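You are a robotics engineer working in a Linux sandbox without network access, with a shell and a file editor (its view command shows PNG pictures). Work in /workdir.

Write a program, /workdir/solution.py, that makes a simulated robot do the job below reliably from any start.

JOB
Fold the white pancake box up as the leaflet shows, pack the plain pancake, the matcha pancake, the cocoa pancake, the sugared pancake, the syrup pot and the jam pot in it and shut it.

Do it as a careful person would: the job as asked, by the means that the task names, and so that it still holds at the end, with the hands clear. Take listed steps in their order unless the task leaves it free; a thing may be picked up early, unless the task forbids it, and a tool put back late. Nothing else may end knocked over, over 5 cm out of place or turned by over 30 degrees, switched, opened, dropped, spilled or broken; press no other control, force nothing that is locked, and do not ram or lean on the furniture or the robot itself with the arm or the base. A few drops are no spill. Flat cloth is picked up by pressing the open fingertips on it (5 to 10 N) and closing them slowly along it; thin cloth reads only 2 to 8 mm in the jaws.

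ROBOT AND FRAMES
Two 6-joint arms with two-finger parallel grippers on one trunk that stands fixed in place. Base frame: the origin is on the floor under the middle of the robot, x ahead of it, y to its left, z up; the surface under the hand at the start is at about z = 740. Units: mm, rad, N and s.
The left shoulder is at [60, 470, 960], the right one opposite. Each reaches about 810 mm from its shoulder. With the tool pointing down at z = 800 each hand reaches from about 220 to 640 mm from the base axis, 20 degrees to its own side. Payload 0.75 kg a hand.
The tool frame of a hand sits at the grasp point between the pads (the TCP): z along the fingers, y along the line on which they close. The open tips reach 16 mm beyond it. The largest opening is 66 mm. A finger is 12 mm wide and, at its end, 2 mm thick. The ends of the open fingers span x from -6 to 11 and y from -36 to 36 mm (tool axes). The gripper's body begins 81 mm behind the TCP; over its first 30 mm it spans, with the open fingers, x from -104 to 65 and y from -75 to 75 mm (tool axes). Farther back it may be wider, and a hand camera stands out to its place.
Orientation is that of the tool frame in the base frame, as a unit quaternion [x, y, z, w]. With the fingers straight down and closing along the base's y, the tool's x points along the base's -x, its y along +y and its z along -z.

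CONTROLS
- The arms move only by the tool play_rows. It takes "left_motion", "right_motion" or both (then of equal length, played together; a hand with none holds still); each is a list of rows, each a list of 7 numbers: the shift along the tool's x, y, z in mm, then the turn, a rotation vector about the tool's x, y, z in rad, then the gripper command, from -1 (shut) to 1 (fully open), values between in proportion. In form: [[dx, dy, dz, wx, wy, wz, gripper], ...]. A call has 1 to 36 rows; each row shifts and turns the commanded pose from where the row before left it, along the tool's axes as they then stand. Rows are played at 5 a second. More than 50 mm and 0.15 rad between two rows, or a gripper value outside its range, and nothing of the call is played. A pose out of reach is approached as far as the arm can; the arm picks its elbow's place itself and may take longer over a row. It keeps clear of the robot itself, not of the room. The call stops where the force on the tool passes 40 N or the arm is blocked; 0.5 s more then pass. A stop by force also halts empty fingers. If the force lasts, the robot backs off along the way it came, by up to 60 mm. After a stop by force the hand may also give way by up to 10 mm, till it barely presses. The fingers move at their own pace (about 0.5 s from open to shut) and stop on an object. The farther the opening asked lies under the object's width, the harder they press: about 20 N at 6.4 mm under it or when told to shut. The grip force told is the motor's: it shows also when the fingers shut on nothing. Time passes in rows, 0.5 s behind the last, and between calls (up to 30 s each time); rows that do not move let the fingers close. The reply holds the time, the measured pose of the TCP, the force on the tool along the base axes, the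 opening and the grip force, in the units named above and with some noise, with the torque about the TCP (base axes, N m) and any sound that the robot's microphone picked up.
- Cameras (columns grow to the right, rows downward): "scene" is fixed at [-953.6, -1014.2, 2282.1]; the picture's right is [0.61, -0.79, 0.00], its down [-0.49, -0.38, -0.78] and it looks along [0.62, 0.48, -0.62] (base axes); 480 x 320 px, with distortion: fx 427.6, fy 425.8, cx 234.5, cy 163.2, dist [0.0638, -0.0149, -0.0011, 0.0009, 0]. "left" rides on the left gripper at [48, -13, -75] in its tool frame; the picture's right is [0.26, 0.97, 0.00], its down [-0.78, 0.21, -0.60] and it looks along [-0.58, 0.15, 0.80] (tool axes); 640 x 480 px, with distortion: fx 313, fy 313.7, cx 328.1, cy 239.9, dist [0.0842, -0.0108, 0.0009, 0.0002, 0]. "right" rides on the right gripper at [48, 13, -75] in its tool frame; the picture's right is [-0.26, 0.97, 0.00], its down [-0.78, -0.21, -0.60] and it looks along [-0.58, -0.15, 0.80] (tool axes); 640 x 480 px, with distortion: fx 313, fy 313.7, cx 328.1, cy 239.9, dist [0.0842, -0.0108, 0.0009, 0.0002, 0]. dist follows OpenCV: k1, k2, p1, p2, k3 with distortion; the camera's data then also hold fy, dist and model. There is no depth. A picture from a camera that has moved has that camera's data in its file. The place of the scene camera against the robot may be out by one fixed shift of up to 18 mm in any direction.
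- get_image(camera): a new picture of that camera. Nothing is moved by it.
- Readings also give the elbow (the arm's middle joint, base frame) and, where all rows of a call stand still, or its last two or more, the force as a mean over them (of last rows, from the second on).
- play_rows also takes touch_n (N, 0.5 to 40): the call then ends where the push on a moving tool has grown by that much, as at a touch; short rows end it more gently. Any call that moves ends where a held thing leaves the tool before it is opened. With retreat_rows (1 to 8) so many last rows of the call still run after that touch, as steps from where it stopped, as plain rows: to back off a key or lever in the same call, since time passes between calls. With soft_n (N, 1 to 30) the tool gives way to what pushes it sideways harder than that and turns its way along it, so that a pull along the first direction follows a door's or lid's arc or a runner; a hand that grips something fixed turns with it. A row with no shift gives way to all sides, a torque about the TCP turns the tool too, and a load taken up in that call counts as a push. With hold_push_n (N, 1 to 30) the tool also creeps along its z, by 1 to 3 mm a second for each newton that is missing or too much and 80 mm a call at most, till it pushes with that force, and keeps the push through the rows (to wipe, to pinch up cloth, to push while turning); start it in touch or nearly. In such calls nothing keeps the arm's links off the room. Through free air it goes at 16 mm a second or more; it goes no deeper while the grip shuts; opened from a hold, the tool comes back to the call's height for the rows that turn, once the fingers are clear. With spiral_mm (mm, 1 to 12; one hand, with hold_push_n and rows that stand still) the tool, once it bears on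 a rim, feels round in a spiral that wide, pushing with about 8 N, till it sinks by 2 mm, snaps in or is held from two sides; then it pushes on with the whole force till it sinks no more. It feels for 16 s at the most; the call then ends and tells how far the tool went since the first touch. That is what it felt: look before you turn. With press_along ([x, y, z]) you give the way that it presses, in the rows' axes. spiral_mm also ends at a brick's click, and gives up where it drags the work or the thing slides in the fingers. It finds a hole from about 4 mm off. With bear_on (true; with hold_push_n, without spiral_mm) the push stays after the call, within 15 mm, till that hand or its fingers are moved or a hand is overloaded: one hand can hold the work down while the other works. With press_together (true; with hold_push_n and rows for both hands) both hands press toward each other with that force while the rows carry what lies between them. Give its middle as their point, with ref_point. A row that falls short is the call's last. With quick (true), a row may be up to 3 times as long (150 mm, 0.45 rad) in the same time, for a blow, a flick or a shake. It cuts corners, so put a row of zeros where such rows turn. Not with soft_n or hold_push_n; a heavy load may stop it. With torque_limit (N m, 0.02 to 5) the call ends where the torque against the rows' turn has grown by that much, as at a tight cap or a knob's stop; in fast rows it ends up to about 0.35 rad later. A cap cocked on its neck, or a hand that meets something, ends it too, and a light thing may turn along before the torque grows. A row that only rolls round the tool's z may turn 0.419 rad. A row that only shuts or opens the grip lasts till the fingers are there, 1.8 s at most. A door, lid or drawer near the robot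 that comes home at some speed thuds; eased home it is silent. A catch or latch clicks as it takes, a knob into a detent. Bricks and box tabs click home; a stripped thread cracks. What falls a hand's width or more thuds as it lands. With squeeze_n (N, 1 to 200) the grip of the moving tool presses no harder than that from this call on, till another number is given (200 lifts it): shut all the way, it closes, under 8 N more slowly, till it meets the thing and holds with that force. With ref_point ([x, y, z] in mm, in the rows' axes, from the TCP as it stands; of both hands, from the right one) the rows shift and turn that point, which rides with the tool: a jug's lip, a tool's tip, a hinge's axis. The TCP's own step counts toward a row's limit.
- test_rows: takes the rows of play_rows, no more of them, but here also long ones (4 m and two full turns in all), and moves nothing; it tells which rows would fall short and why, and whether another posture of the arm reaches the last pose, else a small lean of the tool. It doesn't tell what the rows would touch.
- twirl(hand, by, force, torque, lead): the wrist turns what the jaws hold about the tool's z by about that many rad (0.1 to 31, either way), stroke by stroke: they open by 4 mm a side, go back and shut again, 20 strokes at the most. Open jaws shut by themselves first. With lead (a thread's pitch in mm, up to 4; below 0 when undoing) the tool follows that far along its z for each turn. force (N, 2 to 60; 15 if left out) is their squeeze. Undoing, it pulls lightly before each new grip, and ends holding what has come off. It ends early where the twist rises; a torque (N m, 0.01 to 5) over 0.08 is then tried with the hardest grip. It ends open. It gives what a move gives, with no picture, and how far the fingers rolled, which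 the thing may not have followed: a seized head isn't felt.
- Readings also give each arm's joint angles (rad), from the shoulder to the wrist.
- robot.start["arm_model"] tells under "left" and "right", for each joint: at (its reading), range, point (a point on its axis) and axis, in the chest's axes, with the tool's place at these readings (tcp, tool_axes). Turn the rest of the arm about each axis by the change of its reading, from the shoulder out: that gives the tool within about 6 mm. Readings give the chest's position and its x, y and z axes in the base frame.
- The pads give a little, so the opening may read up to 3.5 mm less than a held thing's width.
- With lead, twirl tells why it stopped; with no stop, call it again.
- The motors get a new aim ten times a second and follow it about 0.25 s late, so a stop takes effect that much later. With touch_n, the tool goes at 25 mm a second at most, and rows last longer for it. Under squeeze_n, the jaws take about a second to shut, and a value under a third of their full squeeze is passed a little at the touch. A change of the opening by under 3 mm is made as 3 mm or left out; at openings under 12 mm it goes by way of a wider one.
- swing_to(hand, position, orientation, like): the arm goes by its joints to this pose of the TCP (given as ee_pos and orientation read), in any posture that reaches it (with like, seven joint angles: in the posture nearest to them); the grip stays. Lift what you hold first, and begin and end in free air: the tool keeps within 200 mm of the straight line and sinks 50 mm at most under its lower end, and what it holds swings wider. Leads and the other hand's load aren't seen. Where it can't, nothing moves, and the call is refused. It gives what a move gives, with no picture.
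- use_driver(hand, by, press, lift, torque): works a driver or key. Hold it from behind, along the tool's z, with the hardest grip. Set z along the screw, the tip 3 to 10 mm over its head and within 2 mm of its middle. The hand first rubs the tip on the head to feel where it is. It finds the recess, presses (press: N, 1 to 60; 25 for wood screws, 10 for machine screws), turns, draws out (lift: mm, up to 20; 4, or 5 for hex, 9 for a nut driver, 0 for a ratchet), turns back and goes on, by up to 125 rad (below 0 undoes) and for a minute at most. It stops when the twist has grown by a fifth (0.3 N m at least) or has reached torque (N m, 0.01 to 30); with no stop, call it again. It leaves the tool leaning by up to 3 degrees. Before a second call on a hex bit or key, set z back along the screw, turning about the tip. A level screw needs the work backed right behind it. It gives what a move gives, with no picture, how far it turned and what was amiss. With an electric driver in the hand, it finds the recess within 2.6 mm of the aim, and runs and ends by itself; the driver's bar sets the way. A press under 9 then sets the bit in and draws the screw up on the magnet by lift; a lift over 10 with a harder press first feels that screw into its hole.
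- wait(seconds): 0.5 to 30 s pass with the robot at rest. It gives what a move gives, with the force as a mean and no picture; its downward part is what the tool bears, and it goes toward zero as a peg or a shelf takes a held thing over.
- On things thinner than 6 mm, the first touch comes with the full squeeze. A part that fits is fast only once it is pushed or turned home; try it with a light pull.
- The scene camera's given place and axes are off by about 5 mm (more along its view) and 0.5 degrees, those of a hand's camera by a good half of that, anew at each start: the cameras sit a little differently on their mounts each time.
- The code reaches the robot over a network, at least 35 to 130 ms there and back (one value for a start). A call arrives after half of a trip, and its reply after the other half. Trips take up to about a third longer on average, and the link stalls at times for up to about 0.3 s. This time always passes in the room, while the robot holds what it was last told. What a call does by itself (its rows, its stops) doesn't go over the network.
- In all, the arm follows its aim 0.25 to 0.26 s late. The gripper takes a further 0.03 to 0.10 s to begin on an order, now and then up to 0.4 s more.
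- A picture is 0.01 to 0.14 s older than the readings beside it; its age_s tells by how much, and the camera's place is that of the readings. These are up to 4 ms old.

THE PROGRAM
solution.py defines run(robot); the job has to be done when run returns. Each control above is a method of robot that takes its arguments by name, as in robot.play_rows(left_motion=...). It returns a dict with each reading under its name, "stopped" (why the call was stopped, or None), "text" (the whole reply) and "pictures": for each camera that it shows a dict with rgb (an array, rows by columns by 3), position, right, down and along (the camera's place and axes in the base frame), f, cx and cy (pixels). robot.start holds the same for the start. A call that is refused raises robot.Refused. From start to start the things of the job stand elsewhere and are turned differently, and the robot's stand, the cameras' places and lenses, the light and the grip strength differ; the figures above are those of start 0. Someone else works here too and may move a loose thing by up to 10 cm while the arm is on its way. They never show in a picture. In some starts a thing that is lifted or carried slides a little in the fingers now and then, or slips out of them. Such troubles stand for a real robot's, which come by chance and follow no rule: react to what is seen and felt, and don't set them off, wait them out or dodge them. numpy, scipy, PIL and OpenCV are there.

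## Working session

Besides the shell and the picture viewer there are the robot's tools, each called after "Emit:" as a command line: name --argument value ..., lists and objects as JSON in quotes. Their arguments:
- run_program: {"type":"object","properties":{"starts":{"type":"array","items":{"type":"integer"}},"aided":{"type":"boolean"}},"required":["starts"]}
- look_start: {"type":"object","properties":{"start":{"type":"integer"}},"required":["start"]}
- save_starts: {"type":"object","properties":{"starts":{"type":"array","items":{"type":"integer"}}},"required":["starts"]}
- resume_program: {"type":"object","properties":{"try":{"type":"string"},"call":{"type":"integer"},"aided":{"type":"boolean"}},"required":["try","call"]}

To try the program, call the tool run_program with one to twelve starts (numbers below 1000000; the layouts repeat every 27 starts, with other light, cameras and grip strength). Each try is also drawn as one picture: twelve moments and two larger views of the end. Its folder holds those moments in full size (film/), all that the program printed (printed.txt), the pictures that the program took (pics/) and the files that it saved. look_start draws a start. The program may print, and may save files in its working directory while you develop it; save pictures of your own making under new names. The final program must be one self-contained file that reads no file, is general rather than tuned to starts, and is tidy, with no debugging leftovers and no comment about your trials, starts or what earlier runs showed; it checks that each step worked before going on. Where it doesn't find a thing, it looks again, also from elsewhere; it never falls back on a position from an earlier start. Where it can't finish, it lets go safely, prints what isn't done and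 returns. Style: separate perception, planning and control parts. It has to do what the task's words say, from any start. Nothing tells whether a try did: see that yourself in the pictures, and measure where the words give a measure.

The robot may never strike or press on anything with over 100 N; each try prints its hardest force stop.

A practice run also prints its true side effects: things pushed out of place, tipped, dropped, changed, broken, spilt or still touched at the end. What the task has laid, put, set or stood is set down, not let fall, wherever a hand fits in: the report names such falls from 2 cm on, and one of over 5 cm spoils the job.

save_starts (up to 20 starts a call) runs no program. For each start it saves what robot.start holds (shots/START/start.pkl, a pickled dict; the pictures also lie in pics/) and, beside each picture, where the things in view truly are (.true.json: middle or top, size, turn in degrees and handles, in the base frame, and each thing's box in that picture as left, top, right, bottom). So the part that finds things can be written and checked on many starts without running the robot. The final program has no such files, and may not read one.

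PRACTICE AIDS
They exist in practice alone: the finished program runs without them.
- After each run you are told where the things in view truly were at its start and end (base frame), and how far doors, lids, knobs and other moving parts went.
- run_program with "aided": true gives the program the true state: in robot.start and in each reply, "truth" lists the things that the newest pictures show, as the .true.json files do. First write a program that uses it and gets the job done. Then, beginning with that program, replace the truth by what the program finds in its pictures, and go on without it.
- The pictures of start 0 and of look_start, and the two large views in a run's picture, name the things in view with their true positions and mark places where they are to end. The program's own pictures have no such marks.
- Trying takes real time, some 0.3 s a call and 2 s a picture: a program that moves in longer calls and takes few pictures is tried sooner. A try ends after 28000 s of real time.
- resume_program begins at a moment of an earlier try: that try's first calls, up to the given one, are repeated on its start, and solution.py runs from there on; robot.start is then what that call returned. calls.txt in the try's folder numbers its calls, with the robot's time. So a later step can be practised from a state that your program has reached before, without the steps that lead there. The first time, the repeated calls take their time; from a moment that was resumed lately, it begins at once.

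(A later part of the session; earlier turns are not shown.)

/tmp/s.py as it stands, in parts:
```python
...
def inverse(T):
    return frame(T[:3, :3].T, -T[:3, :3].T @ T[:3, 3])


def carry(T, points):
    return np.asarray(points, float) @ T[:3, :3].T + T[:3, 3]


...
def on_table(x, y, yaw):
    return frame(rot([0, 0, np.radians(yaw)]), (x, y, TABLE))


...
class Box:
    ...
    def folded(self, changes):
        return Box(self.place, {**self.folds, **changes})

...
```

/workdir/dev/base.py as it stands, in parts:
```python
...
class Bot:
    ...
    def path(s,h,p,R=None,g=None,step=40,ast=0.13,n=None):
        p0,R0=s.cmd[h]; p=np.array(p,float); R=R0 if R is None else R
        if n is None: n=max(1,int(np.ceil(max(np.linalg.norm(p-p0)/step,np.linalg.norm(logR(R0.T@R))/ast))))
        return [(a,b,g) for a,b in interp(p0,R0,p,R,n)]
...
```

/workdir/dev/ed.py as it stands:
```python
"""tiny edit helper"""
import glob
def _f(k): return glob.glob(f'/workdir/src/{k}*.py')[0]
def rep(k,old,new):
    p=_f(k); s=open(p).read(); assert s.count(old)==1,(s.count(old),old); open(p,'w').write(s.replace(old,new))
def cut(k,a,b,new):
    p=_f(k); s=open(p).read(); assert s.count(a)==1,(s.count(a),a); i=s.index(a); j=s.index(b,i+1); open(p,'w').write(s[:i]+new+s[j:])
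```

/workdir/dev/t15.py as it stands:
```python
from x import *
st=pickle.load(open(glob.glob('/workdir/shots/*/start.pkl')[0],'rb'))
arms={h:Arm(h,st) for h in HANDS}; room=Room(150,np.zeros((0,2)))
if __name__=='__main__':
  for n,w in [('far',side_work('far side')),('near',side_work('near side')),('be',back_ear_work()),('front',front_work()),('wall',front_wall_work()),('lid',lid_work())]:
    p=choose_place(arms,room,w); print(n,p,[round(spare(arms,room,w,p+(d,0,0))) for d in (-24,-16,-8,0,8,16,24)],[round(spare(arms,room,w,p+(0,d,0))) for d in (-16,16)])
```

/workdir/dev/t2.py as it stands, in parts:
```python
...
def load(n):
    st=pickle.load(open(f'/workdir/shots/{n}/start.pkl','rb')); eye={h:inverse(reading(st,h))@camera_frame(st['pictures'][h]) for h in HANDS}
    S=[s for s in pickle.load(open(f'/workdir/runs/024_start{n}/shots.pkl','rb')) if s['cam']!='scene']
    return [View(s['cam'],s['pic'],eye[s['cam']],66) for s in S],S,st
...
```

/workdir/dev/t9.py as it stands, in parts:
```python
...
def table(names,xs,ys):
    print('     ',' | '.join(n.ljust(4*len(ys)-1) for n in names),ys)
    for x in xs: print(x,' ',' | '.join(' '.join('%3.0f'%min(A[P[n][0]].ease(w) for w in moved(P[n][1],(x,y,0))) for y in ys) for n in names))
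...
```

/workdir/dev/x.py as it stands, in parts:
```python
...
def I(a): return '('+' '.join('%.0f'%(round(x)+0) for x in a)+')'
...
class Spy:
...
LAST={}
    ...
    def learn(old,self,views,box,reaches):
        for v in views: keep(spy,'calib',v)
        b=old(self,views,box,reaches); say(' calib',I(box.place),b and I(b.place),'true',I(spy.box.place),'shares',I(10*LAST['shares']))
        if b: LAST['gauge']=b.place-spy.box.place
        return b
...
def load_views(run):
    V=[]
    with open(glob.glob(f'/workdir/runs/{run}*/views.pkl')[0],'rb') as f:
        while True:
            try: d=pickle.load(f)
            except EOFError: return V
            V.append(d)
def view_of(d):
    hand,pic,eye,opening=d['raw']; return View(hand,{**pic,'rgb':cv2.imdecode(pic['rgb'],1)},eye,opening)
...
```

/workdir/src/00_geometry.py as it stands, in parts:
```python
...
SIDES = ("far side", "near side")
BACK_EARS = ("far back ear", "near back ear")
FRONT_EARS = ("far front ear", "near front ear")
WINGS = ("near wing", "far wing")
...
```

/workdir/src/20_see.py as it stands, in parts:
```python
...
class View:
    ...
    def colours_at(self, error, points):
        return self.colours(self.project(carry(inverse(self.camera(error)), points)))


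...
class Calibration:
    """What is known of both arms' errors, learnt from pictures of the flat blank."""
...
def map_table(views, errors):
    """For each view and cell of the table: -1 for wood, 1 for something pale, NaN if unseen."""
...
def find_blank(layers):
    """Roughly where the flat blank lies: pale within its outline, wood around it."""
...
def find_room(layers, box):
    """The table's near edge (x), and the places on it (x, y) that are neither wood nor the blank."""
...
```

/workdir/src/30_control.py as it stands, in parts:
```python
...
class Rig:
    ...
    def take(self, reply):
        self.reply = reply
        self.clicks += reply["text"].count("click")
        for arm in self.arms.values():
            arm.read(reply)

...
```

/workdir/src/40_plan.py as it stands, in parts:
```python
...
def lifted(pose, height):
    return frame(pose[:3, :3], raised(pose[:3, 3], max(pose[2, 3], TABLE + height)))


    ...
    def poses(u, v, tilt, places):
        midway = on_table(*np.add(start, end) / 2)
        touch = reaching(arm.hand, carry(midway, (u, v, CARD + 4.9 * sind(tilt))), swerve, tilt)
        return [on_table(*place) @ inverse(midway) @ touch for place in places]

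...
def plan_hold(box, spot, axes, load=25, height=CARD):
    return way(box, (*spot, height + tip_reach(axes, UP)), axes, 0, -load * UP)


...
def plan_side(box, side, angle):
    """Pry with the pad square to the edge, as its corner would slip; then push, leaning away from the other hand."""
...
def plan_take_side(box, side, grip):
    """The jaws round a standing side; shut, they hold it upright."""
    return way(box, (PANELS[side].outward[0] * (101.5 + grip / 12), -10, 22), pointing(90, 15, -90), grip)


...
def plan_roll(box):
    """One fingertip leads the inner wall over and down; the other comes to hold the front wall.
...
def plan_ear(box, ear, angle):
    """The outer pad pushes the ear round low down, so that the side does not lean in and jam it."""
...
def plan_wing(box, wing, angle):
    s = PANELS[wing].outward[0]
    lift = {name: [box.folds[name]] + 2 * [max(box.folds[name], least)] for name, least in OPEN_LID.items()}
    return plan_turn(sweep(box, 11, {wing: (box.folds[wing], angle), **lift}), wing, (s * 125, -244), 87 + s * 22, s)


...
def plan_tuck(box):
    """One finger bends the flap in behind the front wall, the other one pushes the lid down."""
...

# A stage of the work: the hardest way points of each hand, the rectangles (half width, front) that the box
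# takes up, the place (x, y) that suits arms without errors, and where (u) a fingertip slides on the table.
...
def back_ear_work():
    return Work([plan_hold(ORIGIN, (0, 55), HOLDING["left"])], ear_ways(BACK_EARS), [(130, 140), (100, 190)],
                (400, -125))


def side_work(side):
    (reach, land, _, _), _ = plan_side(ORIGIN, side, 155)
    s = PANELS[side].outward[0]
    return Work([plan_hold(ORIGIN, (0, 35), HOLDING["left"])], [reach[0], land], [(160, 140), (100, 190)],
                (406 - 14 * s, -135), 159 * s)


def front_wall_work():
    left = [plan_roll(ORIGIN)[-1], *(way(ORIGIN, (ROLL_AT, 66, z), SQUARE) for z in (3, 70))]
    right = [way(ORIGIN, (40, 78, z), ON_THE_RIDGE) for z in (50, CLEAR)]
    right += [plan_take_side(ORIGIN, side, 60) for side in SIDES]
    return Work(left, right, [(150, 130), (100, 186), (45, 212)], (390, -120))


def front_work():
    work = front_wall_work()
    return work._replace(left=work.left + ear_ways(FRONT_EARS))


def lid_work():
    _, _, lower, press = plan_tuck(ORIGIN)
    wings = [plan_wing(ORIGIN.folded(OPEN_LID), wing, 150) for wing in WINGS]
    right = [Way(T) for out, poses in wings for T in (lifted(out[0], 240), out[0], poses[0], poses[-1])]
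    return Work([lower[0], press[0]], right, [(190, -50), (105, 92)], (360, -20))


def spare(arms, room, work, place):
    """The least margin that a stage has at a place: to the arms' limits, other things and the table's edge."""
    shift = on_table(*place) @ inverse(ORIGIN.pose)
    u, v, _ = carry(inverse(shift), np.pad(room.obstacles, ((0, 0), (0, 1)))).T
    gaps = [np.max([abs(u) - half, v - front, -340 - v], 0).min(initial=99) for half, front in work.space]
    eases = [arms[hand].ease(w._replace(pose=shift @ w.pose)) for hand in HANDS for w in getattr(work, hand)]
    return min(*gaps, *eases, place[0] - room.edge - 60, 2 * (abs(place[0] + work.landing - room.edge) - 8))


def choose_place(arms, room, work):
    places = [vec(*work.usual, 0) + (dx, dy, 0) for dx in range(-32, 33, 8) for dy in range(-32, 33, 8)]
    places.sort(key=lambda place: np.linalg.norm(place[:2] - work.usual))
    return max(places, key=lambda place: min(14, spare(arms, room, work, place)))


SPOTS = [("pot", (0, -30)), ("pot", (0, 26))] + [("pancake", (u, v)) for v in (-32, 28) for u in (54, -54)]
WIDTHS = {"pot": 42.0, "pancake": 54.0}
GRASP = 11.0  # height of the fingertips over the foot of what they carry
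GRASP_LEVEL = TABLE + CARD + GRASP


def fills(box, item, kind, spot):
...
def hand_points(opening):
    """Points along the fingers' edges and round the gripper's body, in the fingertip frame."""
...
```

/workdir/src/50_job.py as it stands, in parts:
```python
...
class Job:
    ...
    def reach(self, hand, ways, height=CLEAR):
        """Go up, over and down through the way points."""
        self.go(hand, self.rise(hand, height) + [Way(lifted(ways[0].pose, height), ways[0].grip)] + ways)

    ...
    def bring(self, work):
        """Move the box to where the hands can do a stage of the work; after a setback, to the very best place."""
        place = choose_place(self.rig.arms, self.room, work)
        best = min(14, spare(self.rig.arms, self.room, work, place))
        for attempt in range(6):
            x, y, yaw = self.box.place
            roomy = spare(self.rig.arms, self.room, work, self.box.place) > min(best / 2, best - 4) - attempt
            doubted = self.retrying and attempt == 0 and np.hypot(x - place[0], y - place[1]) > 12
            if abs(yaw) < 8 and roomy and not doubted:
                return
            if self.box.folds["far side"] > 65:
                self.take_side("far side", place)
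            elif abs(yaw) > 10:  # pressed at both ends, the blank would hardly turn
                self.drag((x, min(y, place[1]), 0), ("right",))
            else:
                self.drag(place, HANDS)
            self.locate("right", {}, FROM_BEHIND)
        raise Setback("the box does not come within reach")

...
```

```bash
cd /workdir; dev/lg 12 'calib|odd'
```

```text
== 075_start31
 drag (430 -184 3) > (392 -135 0) 2
   ! 642 heard: click, click
 packed pla(-56 -32 15) mat(51 26 15) coc(51 -34 15) sug(-55 27 15) syr(-2 26 15) jam(-3 -29 15)
ALL DONE
fs 154>87 157>92, ns 154>87, fbe 152>90, nbe 152>88, ffe 152>89, nfe 152>89, front 92>33, back 88>44, nw 152>87, fw 152>86, flap 108>55
lay_out/61 far_side/85 near_side/112 back_ears/132 front_ears/160 front/211 back/229 lid/254 pack/372 shut/392
== 075_start36
 drag (381 -130 -19) > (381 -135 0) 1
 drag (420 -139 -8) > (392 -135 0) 2
   ! 668 heard: click, click
 packed pla(-51 29 15) mat(51 30 15) coc(-58 -33 15) sug(54 -34 15) syr(-2 27 15) jam(0 -29 15)
ALL DONE
fs 154>87 157>92, ns 154>88, fbe 152>91, nbe 152>89, ffe 152>89, nfe 152>88, front 92>33, back 88>44, nw 152>87, fw 152>86, flap 108>55
lay_out/67 far_side/91 near_side/118 back_ears/138 front_ears/167 front/217 back/235 lid/260 pack/379 shut/399
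== 075_start37
 drag (449 -141 16) > (449 -141 0) 1
 drag (415 -144 6) > (392 -135 0) 2
   ! 668 heard: click, click
 packed pla(52 25 15) mat(-55 -30 15) coc(-55 31 15) sug(50 -31 15) syr(-1 29 15) jam(-1 -28 15)
ALL DONE
fs 154>87 157>90, ns 154>88, fbe 152>90, nbe 152>89, ffe 152>89, nfe 152>89, front 92>35, back 88>44, nw 152>87, fw 152>85, flap 108>55
lay_out/67 far_side/91 near_side/119 back_ears/139 front_ears/168 front/218 back/236 lid/261 pack/389 shut/409
== 075_start38
   ~ stand:42 right j2 54 j3 10 j4 31 j5 74..116 j6 82
 drag (334 -56 6) > (392 -135 0) 2
   ! 640 heard: click, click
 packed pla(-48 28 15) mat(56 29 15) coc(-54 -32 15) sug(54 -31 15) syr(1 -31 15) jam(1 25 15)
ALL DONE
fs 154>87 157>90, ns 154>88, fbe 152>89, nbe 152>88, ffe 152>90, nfe 152>88, front 92>34, back 88>44, nw 152>87, fw 152>85, flap 108>55
lay_out/61 far_side/85 near_side/112 back_ears/132 front_ears/161 front/212 back/230 lid/255 pack/361 shut/381
== 075_start39
 drag (355 -50 20) > (355 -135 0) 1
   ! 651 heard: click, click
 packed pla(52 -29 15) mat(-55 -31 15) coc(54 29 15) sug(-54 31 15) syr(-1 27 15) jam(-1 -28 15)
ALL DONE
fs 154>4 154>87, ns 154>90, fbe 152>89, nbe 152>90, ffe 152>90, nfe 152>89, front 92>36, back 88>44, nw 152>86, fw 152>86, flap 108>55
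lay_out/59 far_side/87 near_side/114 back_ears/134 front_ears/163 front/214 back/232 lid/257 pack/366 shut/386
== 075_start40
 drag (468 -180 -14) > (468 -180 0) 1
 drag (499 -183 -6) > (392 -135 0) 2
 drag (411 -142 -1) > (392 -135 0) 2
   ~ bend_ear:235 left j2 82 j3 23 j4 36 j5 61..78 j6 67
   ~ bend_ear:236 left j2 82 j3 23 j4 47 j5 25..61 j6 82
   ! 681 heard: click, click
 packed pla(-50 25 15) mat(-53 -32 15) coc(53 25 15) sug(52 -32 15) syr(0 -30 15) jam(-1 26 15)
ALL DONE
fs 154>87 157>92, ns 154>89, fbe 152>89, nbe 152>90, ffe 152>89, nfe 152>90, front 92>35, back 88>45, nw 152>87, fw 152>86, flap 108>55
lay_out/67 far_side/99 near_side/127 back_ears/147 front_ears/175 front/226 back/244 lid/269 pack/386 shut/406
== 075_start42
 drag (336 -92 19) > (336 -135 0) 1
   ! 590 heard: click, click
 packed pla(53 -31 15) mat(-55 -32 15) coc(52 28 15) sug(-55 28 15) syr(-1 28 15) jam(-2 -27 15)
ALL DONE
fs 154>88, ns 154>88, fbe 152>90, nbe 152>88, ffe 152>88, nfe 152>88, front 92>39, back 88>44, nw 152>86, fw 152>85, flap 108>55
lay_out/59 far_side/77 near_side/105 back_ears/125 front_ears/152 front/203 back/221 lid/246 pack/383 shut/403
== 075_start44
 drag (407 -62 27) > (407 -135 0) 1
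 drag (373 -127 9) > (392 -135 0) 2
   ! 750 heard: click, click
 packed pla(-55 -33 15) mat(-54 27 15) coc(53 -31 15) sug(52 28 15) syr(-1 27 15) jam(-1 -29 15)
ALL DONE
fs 154>87, ns 154>89, fbe 152>89, nbe 152>90, ffe 152>90, nfe 152>89, front 92>33, back 88>44, nw 152>86, fw 152>85, flap 108>55
lay_out/109 far_side/127 near_side/154 back_ears/174 front_ears/202 front/252 back/270 lid/295 pack/412 shut/432
== 075_start45
 drag (349 -81 -10) > (349 -135 0) 1
   ! 646 heard: click, click
 packed pla(-51 27 15) mat(-54 -31 15) coc(53 29 15) sug(54 -34 15) syr(1 -31 15) jam(1 26 15)
ALL DONE
fs 154>3 154>87, ns 154>90, fbe 152>89, nbe 152>91, ffe 152>89, nfe 152>90, front 92>35, back 88>44, nw 152>87, fw 152>87, flap 108>55
lay_out/59 far_side/87 near_side/115 back_ears/135 front_ears/164 front/215 back/233 lid/258 pack/374 shut/394
== 075_start46
   ! 251 right hand out of reach: row 2 (row 2: the arm would meet the robot's body; short by 3.0 mm and 0.0 rad)
SETBACK 252 a pose is out of reach ['fold_near_side:229', 'fold_side:223', 'crease:98', 'bend_side:210', 'pry:84'] (388 -135 -1) fs 88 ffe -14
   ! 294 right hand out of reach: row 2 (row 2: the arm would meet the robot's body; short by 3.0 mm and 0.0 rad)
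SETBACK 294 a pose is out of reach ['fold_near_side:229', 'fold_side:223', 'crease:98', 'bend_side:210', 'pry:84'] (386 -133 0) fs 88 ffe -14
   ! 337 right hand out of reach: row 3 (row 3: the arm would meet the robot's body; short by 3.0 mm and 0.0 rad)
SETBACK 338 a pose is out of reach ['fold_near_side:229', 'fold_side:223', 'crease:98', 'bend_side:210', 'pry:84'] (384 -130 0) fs 88 ffe -14
   ! 380 right hand out of reach: row 2 (row 2: the arm would meet the robot's body; short by 3.0 mm and 0.0 rad)
GIVEUP a pose is out of reach
fs 154>87, ns, ns, ns, ns
lay_out/53 far_side/71
== 075_start47
 drag (384 -113 23) > (384 -135 0) 1
   ! 592 heard: click, click
 packed pla(54 30 15) mat(54 -32 15) coc(-55 -31 15) sug(-53 28 15) syr(-1 -30 15) jam(-1 26 15)
ALL DONE
fs 154>88, ns 154>88, fbe 152>89, nbe 152>90, ffe 152>88, nfe 152>89, front 92>33, back 88>44, nw 152>87, fw 152>86, flap 108>55
lay_out/59 far_side/77 near_side/103 back_ears/123 front_ears/152 front/201 back/219 lid/244 pack/346 shut/366
== 075_start49
   ! 565 heard: click, click
 packed pla(-56 30 15) mat(53 -34 15) coc(53 30 15) sug(-57 -37 15) syr(-1 -29 15) jam(-2 24 15)
ALL DONE
fs 154>87, ns 154>88, fbe 152>90, nbe 152>88, ffe 152>89, nfe 152>89, front 92>33, back 88>44, nw 152>87, fw 152>86, flap 108>56
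lay_out/53 far_side/71 near_side/99 back_ears/119 front_ears/146 front/195 back/213 lid/238 pack/369 shut/389
```

```bash
cd /workdir; grep -E 'place|pry|calib' runs/075_start46/verb.txt | cut -c1-150 | head -22; for s in runs/075_start*; do echo $s $(grep place $s/verb.txt | sed -n 3p); done; grep -n -i 'keepout' dev/*.py | head
```

```text
 calib (345 -145 3) (350 -153 2) true (352 -153 2) shares (10 10 10 10 10 10 10 10 10 9)
 place (360 -135 0) spare 5 edge 170.0
 calib (350 -155 3) (351 -153 2) true (352 -153 2) shares (10 10 10 10 10 9 10 10 10 10 10 9)
 place (360 -135 0) spare 5 edge 170.0
165 pry:83 r (129 -10 14) e(1 0 -1) F(-5 -3 -1) w66 (352 -153 2) 
167 pry:84 r (129 -10 1) e(0 -1 3) F(-5 -4 10) w65 (352 -153 2) 
169 pry:87 r (122 -10 4) e(-1 2 0) F(13 0 2) w66 (351 -153 2) 
172 pry:88 l (-1 35 6) e(-1 0 1) F(-8 -6 21) w0 (351 -153 2) fs 46
172 pry:88 r (107 -10 42) e(-2 2 0) F(7 -2 2) w66 (351 -153 2) fs 46
174 pry:90 l (-1 35 6) e(-1 0 1) F(-1 1 23) w0 (351 -153 2) fs 19
174 pry:90 r (130 -10 42) e(2 0 0) F(4 3 0) w66 (351 -153 2) fs 19
 place (388 -135 0) spare -23 edge 170.0
250 pry:83 r (-130 -11 14) e(1 1 1) F(1 -2 -1) w66 (388 -135 -1) fs 88 ffe -14
252 pry:84 r (-129 -10 11) e(0 0 0) F(2 2 -2) w66 (388 -135 -1) fs 88 ffe -14
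SETBACK 252 a pose is out of reach ['fold_near_side:229', 'fold_side:223', 'crease:98', 'bend_side:210', 'pry:84'] (388 -135 -1) fs 88 ffe -14
 place (388 -135 0) spare -23 edge 170.0
293 pry:83 r (-131 -9 14) e(-1 -1 1) F(-2 -2 -2) w66 (386 -133 0) fs 88 ffe -14
294 pry:84 r (-131 -10 12) e(0 0 0) F(1 2 -1) w66 (386 -133 0) fs 88 ffe -14
SETBACK 294 a pose is out of reach ['fold_near_side:229', 'fold_side:223', 'crease:98', 'bend_side:210', 'pry:84'] (386 -133 0) fs 88 ffe -14
 place (388 -135 0) spare -23 edge 170.0
336 pry:83 r (-131 -9 14) e(0 -1 1) F(-1 0 0) w66 (384 -130 0) fs 88 ffe -14
338 pry:84 r (-131 -11 12) e(0 0 0) F(1 1 0) w66 (384 -130 0) fs 88 ffe -14
runs/075_start31 place (420 -135 0) spare 18 edge 205.0
runs/075_start36 place (420 -135 0) spare 15 edge 205.0
runs/075_start37 place (420 -135 0) spare 17 edge 200.0
runs/075_start38 place (420 -135 0) spare 16 edge 200.0
runs/075_start39 place (404 -135 0) spare 13 edge 165.0
runs/075_start40 place (420 -135 0) spare 15 edge 200.0
runs/075_start42 place (420 -135 0) spare 17 edge 200.0
runs/075_start44 place (420 -135 0) spare 16 edge 245.0
runs/075_start45 place (420 -135 0) spare 15 edge 200.0
runs/075_start46 place (388 -135 0) spare -23 edge 170.0
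runs/075_start47 place (404 -151 0) spare 6 edge 155.0
runs/075_start49 place (420 -135 0) spare 16 edge 200.0
dev/t8.py:3:D=[(pointing(*a),z,x) for a,z,x in pickle.load(open('keepout.pkl','rb')) if x>0]
```

```bash
cd /workdir/dev; cat > t17.py <<'E'
from x import *
import x as X
LAST['gauge']=0
ims=[]
for run in sys.argv[1:]:
    D=load_views(run); C=[d for d in D if d['tag']=='calib'][:10]; views=[view_of(d) for d in C]
    cal=Calibration(); box=cal.learn(views,find_blank(map_table(views,cal.errors)),(60, 45, 30, 20, 12, 8, 5, 3, 3))
    print(run,box and I(box.place),I(10*LAST['shares']))
    box=box or Box(C[0]['place'])
    L=map_table(views,cal.errors); room=find_room(L,box)
    rgb=np.nan_to_num(np.nanmedian([v.colours_at(cal.errors[v.hand],GRID) for v in views],0)).clip(0,255).astype(np.uint8)
    im=cv2.resize(rgb,None,fx=2,fy=2,interpolation=0)
    for x_,y_ in room.obstacles: im[int((x_-100)/2.5),int((y_+700)/2.5)]=(0,255,0)
    im[int((room.edge-100)/2.5),::3]=(255,0,0); ims.append(im[::-1,::-1]); print(room.edge)
while len(ims)%2: ims.append(0*ims[0])
cv2.imwrite('/tmp/a.png',np.vstack([np.hstack(ims[i:i+2]) for i in range(0,len(ims),2)])[...,::-1])
E
python t17.py 075_start46 075_start47 075_start44 075_start39 2>&1 | grep -v -i warn
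```

```text
  rgb=np.nan_to_num(np.nanmedian([v.colours_at(cal.errors[v.hand],GRID) for v in views],0)).clip(0,255).astype(np.uint8)
075_start46 (350 -153 2) (10 10 10 10 10 10 10 10 10 9)
170.0
075_start47 (384 -113 23) (10 10 10 10 10 10 10 10 10 10)
155.0
075_start44 None (3 3 4 6 4 4 3 4 5 8)
240.0
075_start39 (355 -50 20) (10 10 10 10 10 10 10 10 10 10)
165.0
```

View /tmp/a.png

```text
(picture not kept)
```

```bash
cd /workdir; ls shots | tr '\n' ' '; ls shots/19 shots/19/pics; python - <<'E'
import json,glob
t=json.load(open(glob.glob('shots/19/pics/*scene*.true.json')[0]))
t=t if isinstance(t,list) else t.get('things',t)
for x in t:
    if 'box' not in x['name'] and 'pancake' not in x['name'] and 'pot' not in x['name']: print(x)
E
```

```text
0 1 10 11 12 13 14 15 16 17 18 19 2 20 21 22 23 24 25 26 3 4 5 6 7 8 9 shots/19:
pics
start.pkl

shots/19/pics:
000_left.json
000_left.png
000_left.true.json
000_right.json
000_right.png
000_right.true.json
000_scene.json
000_scene.png
000_scene.true.json
{'name': 'steel tray', 'centre': [388.0, 287.0, 746.0], 'size': [190.0, 290.0, 12.0], 'yaw': 115.0, 'tilt': 0, 'foot_top_z': [740.0, 752.0], 'box': [157, 107, 246, 148]}
```

```bash
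cd /workdir; python - <<'E'
import cv2,glob,numpy as np
f=sorted(glob.glob('runs/075_start46/film/*'))
a=[cv2.imread(x) for x in (f[-1],sorted(glob.glob('runs/075_start46/pics/*scene.png'))[-1])]
print([x.shape for x in a])
cv2.imwrite('/tmp/a.png',np.hstack([cv2.resize(x,(int(x.shape[1]*360/x.shape[0]),360)) for x in a]))
E
```

```text
[(400, 640, 3), (320, 480, 3)]
```

View /tmp/a.png

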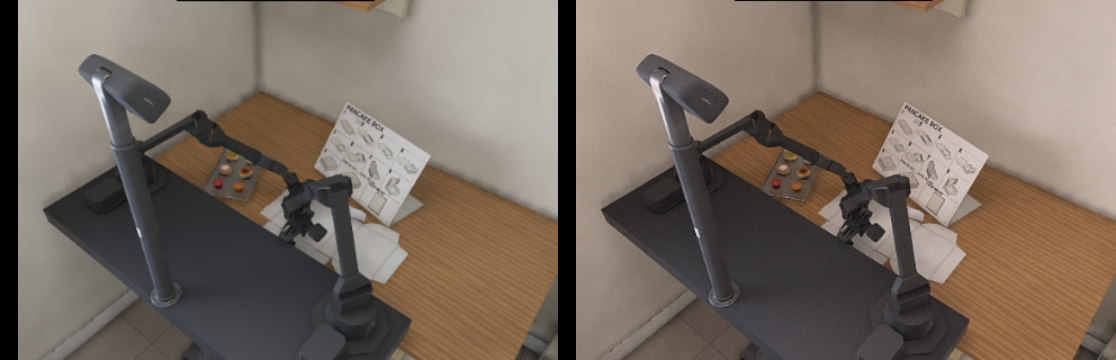

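```bash
cd /workdir/dev; cat > t18.py <<'E'
from x import *
import warnings; warnings.simplefilter('ignore')
from multiprocessing import Pool
def one(run):
    try:
        C=[d for d in load_views(run) if d['tag']=='calib']
        for sel in (C[:10],C[10:30]):
            views=[view_of(d) for d in sel]
            cal=Calibration(); box=cal.learn(views,find_blank(map_table(views,cal.errors)),(60, 45, 30, 20, 12, 8, 5, 3, 3))
            if box: r=find_room(map_table(views,cal.errors),box); return run,(tuple(r),cal.errors,box.place)
    except Exception as e: print(run,e)
    return run,None
runs=[os.path.basename(d) for p in('075','071','067','054','056') for d in glob.glob(f'../runs/{p}*')]
pickle.dump({k:v for k,v in Pool(4).map(one,runs) if v},open('rooms.pkl','wb'))
E
nproc; time python t18.py; cat > t19.py <<'E'
from t15 import *
R=pickle.load(open('rooms.pkl','rb'))
from multiprocessing import Pool
def one(k):
    r,err,p0=R[k]; room=Room(*r)
    for h in HANDS: arms[h].error=err[h]
    out=[]
    for w in [side_work('far side'),side_work('near side'),back_ear_work(),front_work(),front_wall_work(),lid_work()]:
        p=choose_place(arms,room,w); out.append('%s%3.0f'%(I(p[:2]),spare(arms,room,w,p)))
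    return '%2d '%(int(k.split('start')[1])%27)+' '.join(out)
print(*sorted(Pool(4).map(one,R)),sep='\n')
E
python t19.py; grep -h -o '"name": "leaflet"[^}]*' ../shots/*/pics/*true.json | head -3; python - <<'E'
import json,glob
for s in range(27):
    for f in glob.glob(f'/workdir/shots/{s}/pics/*.true.json'):
        t=json.load(open(f)); t=t if isinstance(t,list) else t.get('things',t)
        l=[x for x in t if x['name']=='leaflet']
        if l: print(s,l[0]['centre'],l[0]['size'],l[0]['yaw']); break
E
```

```text
2
054_start24 list index out of range
 0 (392 -135) 19 (412 -135) 16 (400 -125) 29 (382 -88) 13 (390 -120) 33 (360 -20) 25
 0 (392 -135) 19 (412 -135) 16 (400 -125) 29 (382 -88) 14 (390 -120) 32 (360 -20) 25
 1 (392 -135) 19 (420 -135) 17 (400 -125) 25 (398 -120) 16 (390 -120) 33 (360 -20) 25
 2 (392 -135) 17 (420 -135) 15 (400 -125) 28 (390 -120) 15 (390 -120) 18 (360 -20) 24
 3 (392 -135) 17 (436 -119) 14 (400 -125) 20 (390 -136)  2 (374 -144) 16 (360 -28) 21
 4 (392 -135) 20 (420 -135) 18 (400 -125) 26 (390 -128) 14 (390 -128) 21 (360 -20) 25
 4 (392 -135) 20 (420 -135) 18 (400 -125) 26 (390 -128) 15 (390 -128) 21 (360 -20) 25
 6 (392 -135) 20 (420 -135) 16 (400 -125) 29 (390 -120) 19 (390 -120) 33 (360 -20) 26
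 7 (392 -135) 19 (420 -135) 17 (400 -125) 29 (390 -120) 16 (390 -120) 33 (360 -20) 25
 8 (392 -135) 18 (420 -135) 16 (400 -125) 30 (390 -96) 11 (390 -120) 30 (376 -44) 15
 9 (392 -135) 19 (420 -135) 15 (400 -125) 26 (390 -120) 16 (390 -120) 32 (360 -20) 25
10 (392 -135) 18 (420 -135) 16 (400 -125) 28 (390 -120) 14 (390 -120) 32 (360 -20) 24
11 (392 -135) 21 (420 -135) 16 (400 -125) 30 (390 -120) 16 (390 -120) 34 (360 -20) 23
12 (392 -135) 19 (404 -135) 12 (400 -125) 29 (398 -112) 14 (390 -120) 32 (360 -20) 25
13 (392 -135) 18 (420 -135) 15 (400 -125) 30 (398 -128)  9 (390 -128) 16 (360 -20) 24
14 (392 -135) 19 (420 -135) 17 (400 -125) 20 (382 -136) 12 (382 -136) 14 (360 -28) 21
14 (392 -135) 19 (420 -135) 17 (400 -125) 20 (382 -136) 12 (382 -136) 14 (360 -28) 21
14 (392 -135) 19 (420 -135) 17 (400 -125) 20 (382 -136) 12 (382 -136) 14 (360 -28) 21
15 (392 -135) 19 (420 -135) 17 (400 -125) 26 (398 -104) 13 (390 -120) 32 (360 -20) 25
16 (392 -135) 19 (420 -135) 15 (400 -125) 24 (390 -120) 15 (390 -120) 33 (360 -20) 22
17 (392 -135) 19 (420 -135) 16 (400 -125) 29 (398 -104) 15 (390 -120) 32 (360 -20) 22
18 (392 -135) 21 (420 -135) 15 (400 -125) 32 (390 -104) 14 (390 -120) 35 (360 -20) 26
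19 (360 -135)  5 (388 -135)-23 (376 -125) 16 (366 -152)  8 (358 -120) 17 (328 -20)  7
20 (384 -135) 20 (404 -151)  6 (400 -125) 28 (390 -96) 14 (390 -120) 20 (360 -20) 21
21 (392 -135) 18 (428 -127) 14 (400 -125) 32 (398 -120) 14 (390 -120) 28 (360 -20) 25
22 (392 -135) 20 (420 -135) 17 (400 -125) 27 (398 -120) 15 (390 -120) 33 (360 -20) 26
26 (392 -135) 19 (420 -135) 17 (400 -125) 29 (390 -120) 16 (390 -120) 32 (360 -20) 26
real	0m37.816s
user	1m10.548s
sys	0m1.610s
```

```bash
cd /workdir/dev; python - <<'E'
from x import *
for ear in ('far back ear','far front ear'):
  for a in (-14,-28):
    w=plan_ear(ORIGIN.folded({ear:a}),ear,155)[0]; P=carry(inverse(ORIGIN.pose)@w.pose,hand_points(60))
    e=P[:,0]-0.4*P[:,2]; print(ear,a,I(P[e.argmax()]),round(e.max()))
from ed import *
cut('40','# A stage of the work:','def spare','''# A stage of the work: the hardest way points of each hand, the rectangles (half width, back, front) that box and
# fingers take up, the place (x, y) that suits arms without errors, and where (u) a fingertip slides on the table.
Work = namedtuple("Work", "left right space usual landing", defaults=(0,))
SIDES_UP = [(100, -335, 188), (143, -272, -170), (106, -140, 140), (124, -140, -100), (124, 100, 140)]


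def ear_ways(ears):
    return [w for ear in ears for w in plan_ear(ORIGIN.folded({ear: -28}), ear, 155)[::6]]


def side_work(side):
    (reach, land, _, _), _ = plan_side(ORIGIN, side, 155)
    s = PANELS[side].outward[0]
    space = SIDES_UP + [(160, -140, 140)] * (s > 0)
    return Work([plan_hold(ORIGIN, (0, 35), HOLDING["left"])], [reach[0], land], space, (406 - 14 * s, -135), 159 * s)


def back_ear_work():
    left = [plan_hold(ORIGIN, (0, 55), HOLDING["left"])]
    return Work(left, ear_ways(BACK_EARS), SIDES_UP + [(142, -150, -95)], (400, -125))


def front_ear_work():
    right = [plan_hold(ORIGIN, (15, -45), HOLDING["right"])]
    return Work(ear_ways(FRONT_EARS), right, SIDES_UP + [(142, 95, 150)], (392, -120))


def front_wall_work():
    left = [plan_roll(ORIGIN)[-1], *(way(ORIGIN, (ROLL_AT, 66, z), SQUARE) for z in (3, 70))]
    right = [way(ORIGIN, (40, 78, z), ON_THE_RIDGE) for z in (50, CLEAR)]
    right += [plan_take_side(ORIGIN, side, 60) for side in SIDES]
    return Work(left, right, SIDES_UP + [(140, -40, 20), (45, 0, 212)], (390, -120))


def lid_work():
    _, _, lower, press = plan_tuck(ORIGIN)
    wings = [plan_wing(ORIGIN.folded(OPEN_LID), wing, 150) for wing in WINGS]
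    right = [Way(T) for out, poses in wings for T in (lifted(out[0], 240), out[0], poses[0], poses[-1])]
    return Work([lower[0], press[0]], right, [(190, -340, -50), (105, -50, 92)], (360, -20))


''')
rep('40','''v - front, -340 - v], 0).min(initial=99) for half, front in work.space]''','''back - v, v - front], 0).min(initial=99) for half, back, front in work.space]''')
rep('50','front_work()','front_ear_work()')
E
python t19.py | uniq
```

```text
far back ear -14 (182 -216 65) 157
far back ear -28 (191 -207 64) 165
far front ear -14 (183 223 46) 165
far front ear -28 (192 214 46) 173multiprocessing.pool.RemoteTraceback: 
"""
Traceback (most recent call last):
  File "/workdir/dev/t19.py", line 8, in one
    for w in [side_work('far side'),side_work('near side'),back_ear_work(),front_work(),front_wall_work(),lid_work()]:
                                                                           ^^^^^^^^^^
NameError: name 'front_work' is not defined. Did you mean: 'front_ear_work'?
"""

The above exception was the direct cause of the following exception:

Traceback (most recent call last):
  File "/workdir/dev/t19.py", line 11, in <module>
    print(*sorted(Pool(4).map(one,R)),sep='\n')
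                  ~~~~~~~~~~~^^^^^^^
NameError: name 'front_work' is not defined
```

```bash
cd /workdir/dev; sed -i 's/front_work()/front_ear_work()/' t19.py t15.py; python t19.py | uniq
```

```text
 0 (392 -135) 19 (420 -135) 18 (400 -125) 29 (408 -104) 14 (390 -120) 32 (360 -20) 25
 0 (392 -135) 19 (420 -135) 18 (400 -125) 29 (408 -104) 14 (390 -120) 33 (360 -20) 25
 1 (392 -135) 19 (420 -135) 17 (400 -125) 25 (392 -120) 14 (390 -120) 33 (360 -20) 25
 2 (392 -135) 17 (420 -135) 15 (400 -125) 28 (392 -120) 16 (390 -120) 18 (360 -20) 24
 3 (392 -135) 17 (436 -119) 16 (400 -125) 22 (400 -120) 12 (374 -144) 16 (360 -28) 21
 4 (392 -135) 20 (420 -135) 18 (400 -125) 26 (392 -120) 16 (390 -128) 21 (360 -20) 25
 6 (392 -135) 20 (420 -135) 16 (400 -125) 29 (392 -120) 20 (390 -120) 33 (360 -20) 26
 7 (392 -135) 19 (420 -135) 17 (400 -125) 29 (392 -120) 16 (390 -120) 33 (360 -20) 25
 8 (392 -135) 18 (420 -135) 16 (400 -125) 30 (416 -96) 14 (390 -120) 30 (376 -44) 15
 9 (392 -135) 19 (420 -135) 17 (400 -125) 26 (392 -120) 18 (390 -120) 32 (360 -20) 25
10 (392 -135) 18 (420 -135) 16 (400 -125) 28 (392 -120) 14 (390 -120) 32 (360 -20) 24
11 (392 -135) 21 (420 -135) 16 (400 -125) 30 (392 -120) 16 (390 -120) 34 (360 -20) 23
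12 (392 -135) 19 (420 -135) 16 (400 -125) 29 (400 -112) 14 (390 -120) 32 (360 -20) 25
13 (392 -135) 18 (420 -135) 15 (400 -125) 30 (400 -112) 15 (390 -128) 16 (360 -20) 24
14 (392 -135) 19 (420 -135) 17 (400 -125) 22 (392 -120) 15 (382 -136) 14 (360 -28) 21
15 (392 -135) 19 (420 -135) 17 (400 -125) 26 (408 -104) 14 (390 -120) 32 (360 -20) 25
16 (392 -135) 19 (420 -135) 17 (400 -125) 24 (392 -120) 15 (390 -120) 33 (360 -20) 22
17 (392 -135) 19 (420 -135) 16 (400 -125) 29 (400 -112) 14 (390 -120) 32 (360 -20) 22
18 (392 -135) 21 (420 -135) 15 (400 -125) 32 (400 -112) 14 (390 -120) 35 (360 -20) 26
19 (360 -135) 15 (388 -167) -4 (368 -93)  8 (368 -136) 10 (366 -120) 16 (328 -20)  7
20 (384 -135) 20 (420 -135) 17 (400 -125) 28 (392 -96) 14 (390 -120) 34 (360 -20) 21
21 (392 -135) 18 (428 -127) 14 (400 -125) 32 (400 -112) 15 (390 -120) 28 (360 -20) 25
22 (392 -135) 20 (420 -135) 17 (400 -125) 27 (400 -120) 15 (390 -120) 33 (360 -20) 26
26 (392 -135) 19 (420 -135) 17 (400 -125) 29 (392 -120) 18 (390 -120) 32 (360 -20) 26
```

```bash
cd /workdir/dev; cat > t20.py <<'E'
from t15 import *
R=pickle.load(open('rooms.pkl','rb')); r,err,p0=R['075_start46']; room=Room(*r)
for h in HANDS: arms[h].error=err[h]
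w=side_work('near side'); free=Room(0,np.zeros((0,2)))
o=room.obstacles; o=o[(o[:,0]>500)&(o[:,1]<100)]
print([(int(y),int(o[o[:,1]==y][:,0].min())) for y in range(-400,0,20) if (o[:,1]==y).any()])
for y in range(-199,-70,16):
    print(y,*['%3.0f/%3.0f/%3.0f  '%(spare(arms,room._replace(edge=0),w._replace(left=[],right=[]),(x_,y,0)),spare(arms,free,w._replace(right=[]),(x_,y,0)),spare(arms,free,w._replace(left=[]),(x_,y,0))) for x_ in (388,396,404,412,420)])
E
python t20.py
```

```text
[(-400, 590), (-380, 565), (-360, 540), (-340, 525), (-320, 525), (-300, 530), (-280, 535), (-260, 545), (-240, 550), (-220, 555), (-200, 560), (-180, 565), (-160, 570), (-140, 575), (-120, 580), (-100, 585), (-80, 590), (-60, 595), (-40, 600), (-20, 605)]
-199   9/-25/ -4     5/-30/  4    -3/-30/ 12   -11/-30/ 20   -19/-30/ 25  
-183   3/ -2/ -4    -2/ -7/  4    -7/-14/ 12    -7/-24/ 20   -14/-30/ 24  
-167  -3/ 12/ -4    -9/  8/  4   -13/  3/ 13   -18/ -2/ 21   -23/ -8/ 23  
-151  -6/ 23/ -3   -14/ 20/  5   -19/ 16/ 13   -25/ 12/ 20   -29/  7/ 21  
-135  -6/ 32/ -3   -14/ 29/  5   -22/ 26/ 13   -30/ 22/ 19   -35/ 19/ 20  
-119  -6/ 41/ -3   -14/ 38/  5   -22/ 35/ 13   -30/ 31/ 18   -38/ 28/ 19  
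-103  -6/ 48/ -2   -14/ 45/  6   -22/ 42/ 14   -30/ 39/ 17   -38/ 36/ 19  
-87  -6/ 45/ -2   -14/ 48/  6   -22/ 49/ 14   -30/ 46/ 17   -38/ 43/ 18  
-71  -6/ 43/ -2   -14/ 45/  6   -22/ 47/ 14   -25/ 50/ 16   -33/ 50/ 17  
```

```bash
cd /workdir/dev; sed -i 's/(x_,y,0)/(x_,y,YAW)/g; s/^for y in range(-199,-70,16):/for YAW,y in [(a,y) for a in (-4,-7) for y in range(-183,-118,16)]:/' t20.py; python t20.py | tail -10
```

```text
-183  13/ -9/ -4     8/-17/  4     5/-29/ 12    -2/-30/ 17   -10/-30/ 19  
-167   7/  7/ -4     3/  2/  5    -4/ -3/ 13    -7/-10/ 16   -10/-19/ 17  
-151   6/ 19/ -3    -1/ 15/  5    -9/ 11/ 13   -12/  6/ 15   -19/  0/ 16  
-135   7/ 28/ -3    -1/ 25/  5    -9/ 21/ 13   -17/ 17/ 14   -24/ 13/ 15  
-119   8/ 37/ -3    -0/ 34/  5    -8/ 30/ 12   -16/ 27/ 13   -24/ 23/ 15  
-183  22/-17/ -3    16/-30/  5    13/-30/ 12     5/-30/ 13    -3/-30/ 15  
-167  15/  2/ -3    12/ -4/  5     4/-10/ 11     2/-19/ 12    -3/-30/ 14  
-151  14/ 15/ -3     7/ 10/  5     0/  6/ 10    -4/  0/ 12   -10/ -6/ 13  
-135  16/ 25/ -2     8/ 21/  6     0/ 17/ 10    -7/ 13/ 11   -14/  8/ 12  
-119  17/ 34/ -2    10/ 30/  6     2/ 27/  9    -6/ 23/ 10   -14/ 19/ 11  
```

```bash
cd /workdir/dev; python - <<'E'
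from ed import *
cut('40','def spare','SPOTS = ','''def spare(arms, room, work, place):
    """The least margin that a stage has at a place: to the arms' limits, other things and the table's edge.

    Where room is short, coming close to another thing counts for less than a pose that the arm cannot take.
    """
    shift = on_table(*place) @ inverse(ORIGIN.pose)
    u, v, _ = carry(inverse(shift), np.pad(room.obstacles, ((0, 0), (0, 1)))).T
    gap = min(np.max([abs(u) - half, back - v, v - front], 0).min(initial=99) for half, back, front in work.space)
    ease = min(arms[hand].ease(w._replace(pose=shift @ w.pose)) for hand in HANDS for w in getattr(work, hand))
    brink = min(place[0] - room.edge - 60, 2 * (abs(place[0] + work.landing - room.edge) - 8))
    return min(max(gap, 3 + gap / 4), ease, brink)


def choose_place(arms, room, work):
    steps = range(-32, 33, 8)
    places = [vec(*work.usual, 0) + (dx, dy, yaw) for dx in steps for dy in steps for yaw in (0, -6, 6)]
    places.sort(key=lambda place: np.linalg.norm(place[:2] - work.usual))
    return max(places, key=lambda place: min(8 if place[2] else 14, spare(arms, room, work, place)))


''')
rep('50','min(best / 2, best - 4)','min(best / 2, best - 2)')
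rep('50','if abs(yaw) < 8 and roomy','if abs(yaw) < 9 and roomy')
E
time python t19.py | uniq | grep -E '^( 0| 3| 8|19|20)'
```

```text
 0 (392 -135) 19 (420 -135) 18 (400 -125) 29 (408 -104) 14 (390 -120) 32 (360 -20) 25
 0 (392 -135) 19 (420 -135) 18 (400 -125) 29 (408 -104) 14 (390 -120) 33 (360 -20) 25
 3 (392 -135) 17 (436 -119) 16 (400 -125) 22 (400 -120) 12 (374 -144) 16 (360 -28) 21
 8 (392 -135) 18 (420 -135) 16 (400 -125) 30 (416 -96) 14 (390 -120) 30 (376 -44) 15
19 (360 -135) 15 (396 -103)  6 (368 -93)  8 (368 -136) 10 (366 -120) 16 (352 -20) 13
20 (384 -135) 20 (420 -135) 17 (400 -125) 28 (392 -96) 14 (390 -120) 34 (360 -20) 21
real	0m30.696s
user	0m58.640s
sys	0m0.092s
```

```bash
cd /workdir; for s in 39 45; do grep -E 'pry:8[478] r' runs/075_start$s/verb.txt | head -6 | cut -c1-110; done;  grep -E 'pry:8[478] r' runs/071_start53/verb.txt | head -3 | cut -c1-110; for s in 31 36 42 47; do grep -E 'pry:8[478] r' runs/075_start$s/verb.txt | head -3 | cut -c1-110; done; grep calib runs/075_start44/log.txt; dev/lg 12 calib | grep -E '==|odd' | cut -c1-90
```

```text
186 pry:84 r (136 -7 1) e(0 -1 2) F(-2 -2 5) w65 (331 -128 7) 
188 pry:87 r (128 -5 4) e(-2 2 0) F(11 0 3) w66 (331 -128 6) 
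191 pry:88 r (113 -6 42) e(-16 9 -10) F(2 0 -1) w66 (331 -127 6) fs 5
240 pry:84 r (135 -5 1) e(0 0 3) F(1 0 8) w64 (331 -127 6) fs 4
242 pry:87 r (127 -5 4) e(-2 2 0) F(7 -4 0) w66 (331 -127 6) fs 4
244 pry:88 r (113 -5 42) e(-4 2 -2) F(11 2 2) w66 (331 -127 6) fs 48
181 pry:84 r (134 -3 1) e(-2 1 2) F(0 0 7) w65 (367 -139 -5) 
183 pry:87 r (126 -3 3) e(-1 2 0) F(14 2 4) w66 (367 -139 -5) 
186 pry:88 r (112 -3 41) e(-19 8 -10) F(5 4 -1) w66 (366 -137 -6) fs 4
234 pry:84 r (134 -3 1) e(-1 1 2) F(0 1 6) w66 (366 -136 -6) fs 4
236 pry:87 r (126 -3 4) e(-1 2 0) F(14 2 1) w66 (366 -136 -6) fs 4
239 pry:88 r (112 -3 42) e(-3 2 -3) F(14 3 3) w66 (365 -136 -6) fs 47
262 pry:87 r (114 -14 42) e(-18 13 -8) F(-5 -3 -1) w66 (389 -133 -1) fs 3
314 pry:87 r (116 -12 42) e(-5 3 -1) F(7 -3 2) w66 (388 -132 -2) fs 48
402 pry:87 r (-102 -10 42) e(2 -2 -1) F(-10 0 3) w66 (416 -133 1) ns 44 fs 87 ffe -13
191 pry:84 r (136 -11 1) e(-2 0 2) F(2 1 8) w65 (391 -137 0) 
193 pry:87 r (128 -11 4) e(-1 2 1) F(2 -7 -1) w66 (391 -137 0) 
196 pry:88 r (113 -11 42) e(-3 2 1) F(12 1 4) w66 (391 -137 0) fs 46
212 pry:84 r (136 -11 1) e(1 0 2) F(-4 -2 6) w65 (392 -136 -1) 
214 pry:87 r (128 -11 4) e(-1 4 0) F(9 0 -1) w66 (392 -136 -1) 
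217 pry:88 r (114 -11 42) e(-2 4 0) F(15 3 4) w66 (392 -136 -1) fs 46
185 pry:84 r (128 -9 1) e(-2 0 3) F(-5 -4 2) w66 (311 -134 5) 
187 pry:87 r (122 -10 4) e(-2 2 -1) F(12 0 0) w66 (309 -134 5) 
190 pry:88 r (107 -12 42) e(-16 7 -10) F(3 3 -1) w66 (310 -132 5) fs 11
187 pry:84 r (124 -11 1) e(0 -1 3) F(-7 -4 5) w64 (351 -138 7) 
189 pry:87 r (116 -11 4) e(0 2 0) F(13 -1 4) w66 (351 -138 7) 
192 pry:88 r (102 -11 42) e(-1 2 0) F(12 -1 3) w66 (351 -138 7) fs 45
 calib (480 -210 -153) None true (412 -64 27) shares (3 3 4 6 4 4 3 4 5 8)
 calib (425 -75 21) (407 -62 27) true (412 -64 27) shares (10 10 10 10 10 9 10 9 10 10 9 10 10 10 10 10 9 10 10 9)
 calib (390 -135 0) (390 -135 0) true (394 -137 0) shares (8 10 10 10 10 10 9 9 9 10 9 7)
== 075_start31
 odd 276 r d(-1 0 0) s0.96 ffe -15/-31
 odd 362 r d(0 0 0) s0.97 nfe 0/-15
 odd 840 r d(-1 -1 0) s0.89 lid 17/12?
 odd 1138 l d(-1 0 0) s0.94 flap 69/56
== 075_start36
 odd 76 r d(-38 8 6) s0.13
 odd 384 r d(0 0 0) s0.97 nfe 0/-21
== 075_start37
 odd 78 r d(32 2 -6) s0.20
 odd 301 r d(0 0 0) s0.89 ffe -16/-26
 odd 304 r d(0 0 0) s0.96 ffe -17/-26
 odd 388 r d(0 0 0) s0.94 ffe -19/-26 nfe 0/-17
== 075_start38
 odd 277 r d(0 0 0) s0.96 ffe -17/-27
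 odd 280 r d(0 -1 0) s0.95 ffe -17/-27
 odd 362 r d(0 -1 0) s0.95 ffe -19/-27 nfe 0/-16
== 075_start39
 odd 371 r d(0 1 1) s1.00 nfe 0/-26
 odd 578 l d(0 0 1) s0.81 top 19/6? inner 5/21?
 odd 614 l d(-1 1 1) s0.84 top 19/6? inner 6/21?
== 075_start40
 odd 76 r d(-28 3 5) s0.18
 odd 402 r d(0 0 0) s0.96 nfe 0/-22
 odd 604 l d(0 0 0) s0.88 top 28/5? inner 2/25?
 odd 639 l d(0 0 0) s0.86 top 28/5? inner 3/25?
 odd 879 r d(1 0 0) s0.88 lid 17/12?
== 075_start42
 odd 77 r d(14 2 -4) s0.30
 odd 316 r d(0 1 1) s0.95 nfe 0/-18
 odd 943 l d(-2 1 0) s0.88 flap 42/57
 odd 977 l d(-2 1 0) s0.87 flap 42/57
 odd 982 l d(-2 1 0) s0.83 flap 42/57
 odd 1026 l d(-2 1 0) s0.85 flap 42/57
 odd 1071 l d(-2 1 0) s0.83 flap 43/57
 odd 1113 l d(-2 1 0) s0.80 flap 43/57
 odd 1154 l d(-2 1 0) s0.83 flap 44/57
 odd 1160 l d(-2 1 0) s0.84 flap 44/57
== 075_start44
 odd 200 r d(30 -1 -7) s0.18
 odd 468 r d(-1 0 0) s0.97 nfe 0/-24
 odd 676 l d(0 1 -1) s0.81 top 21/5? inner 4/21?
 odd 712 l d(0 0 0) s0.79 top 21/5? inner 4/21?
 odd 952 r d(-1 0 0) s0.92 lid 17/11?
== 075_start45
 odd 363 r d(0 0 0) s0.94 nfe 0/-26
 odd 567 l d(0 -1 0) s0.81 top 21/5? inner 5/25?
 odd 603 l d(0 -1 0) s0.78 top 21/5? inner 8/25?
== 075_start46
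== 075_start47
 odd 78 r d(33 2 -6) s0.21
 odd 315 r d(0 0 0) s0.94 nfe 0/-22
 odd 521 l d(0 -1 0) s0.80 top 23/5? inner 1/21?
 odd 555 l d(-1 -1 0) s0.78 top 23/5? inner 2/21?
== 075_start49
 odd 294 r d(1 1 1) s0.96 nfe 0/-19
```

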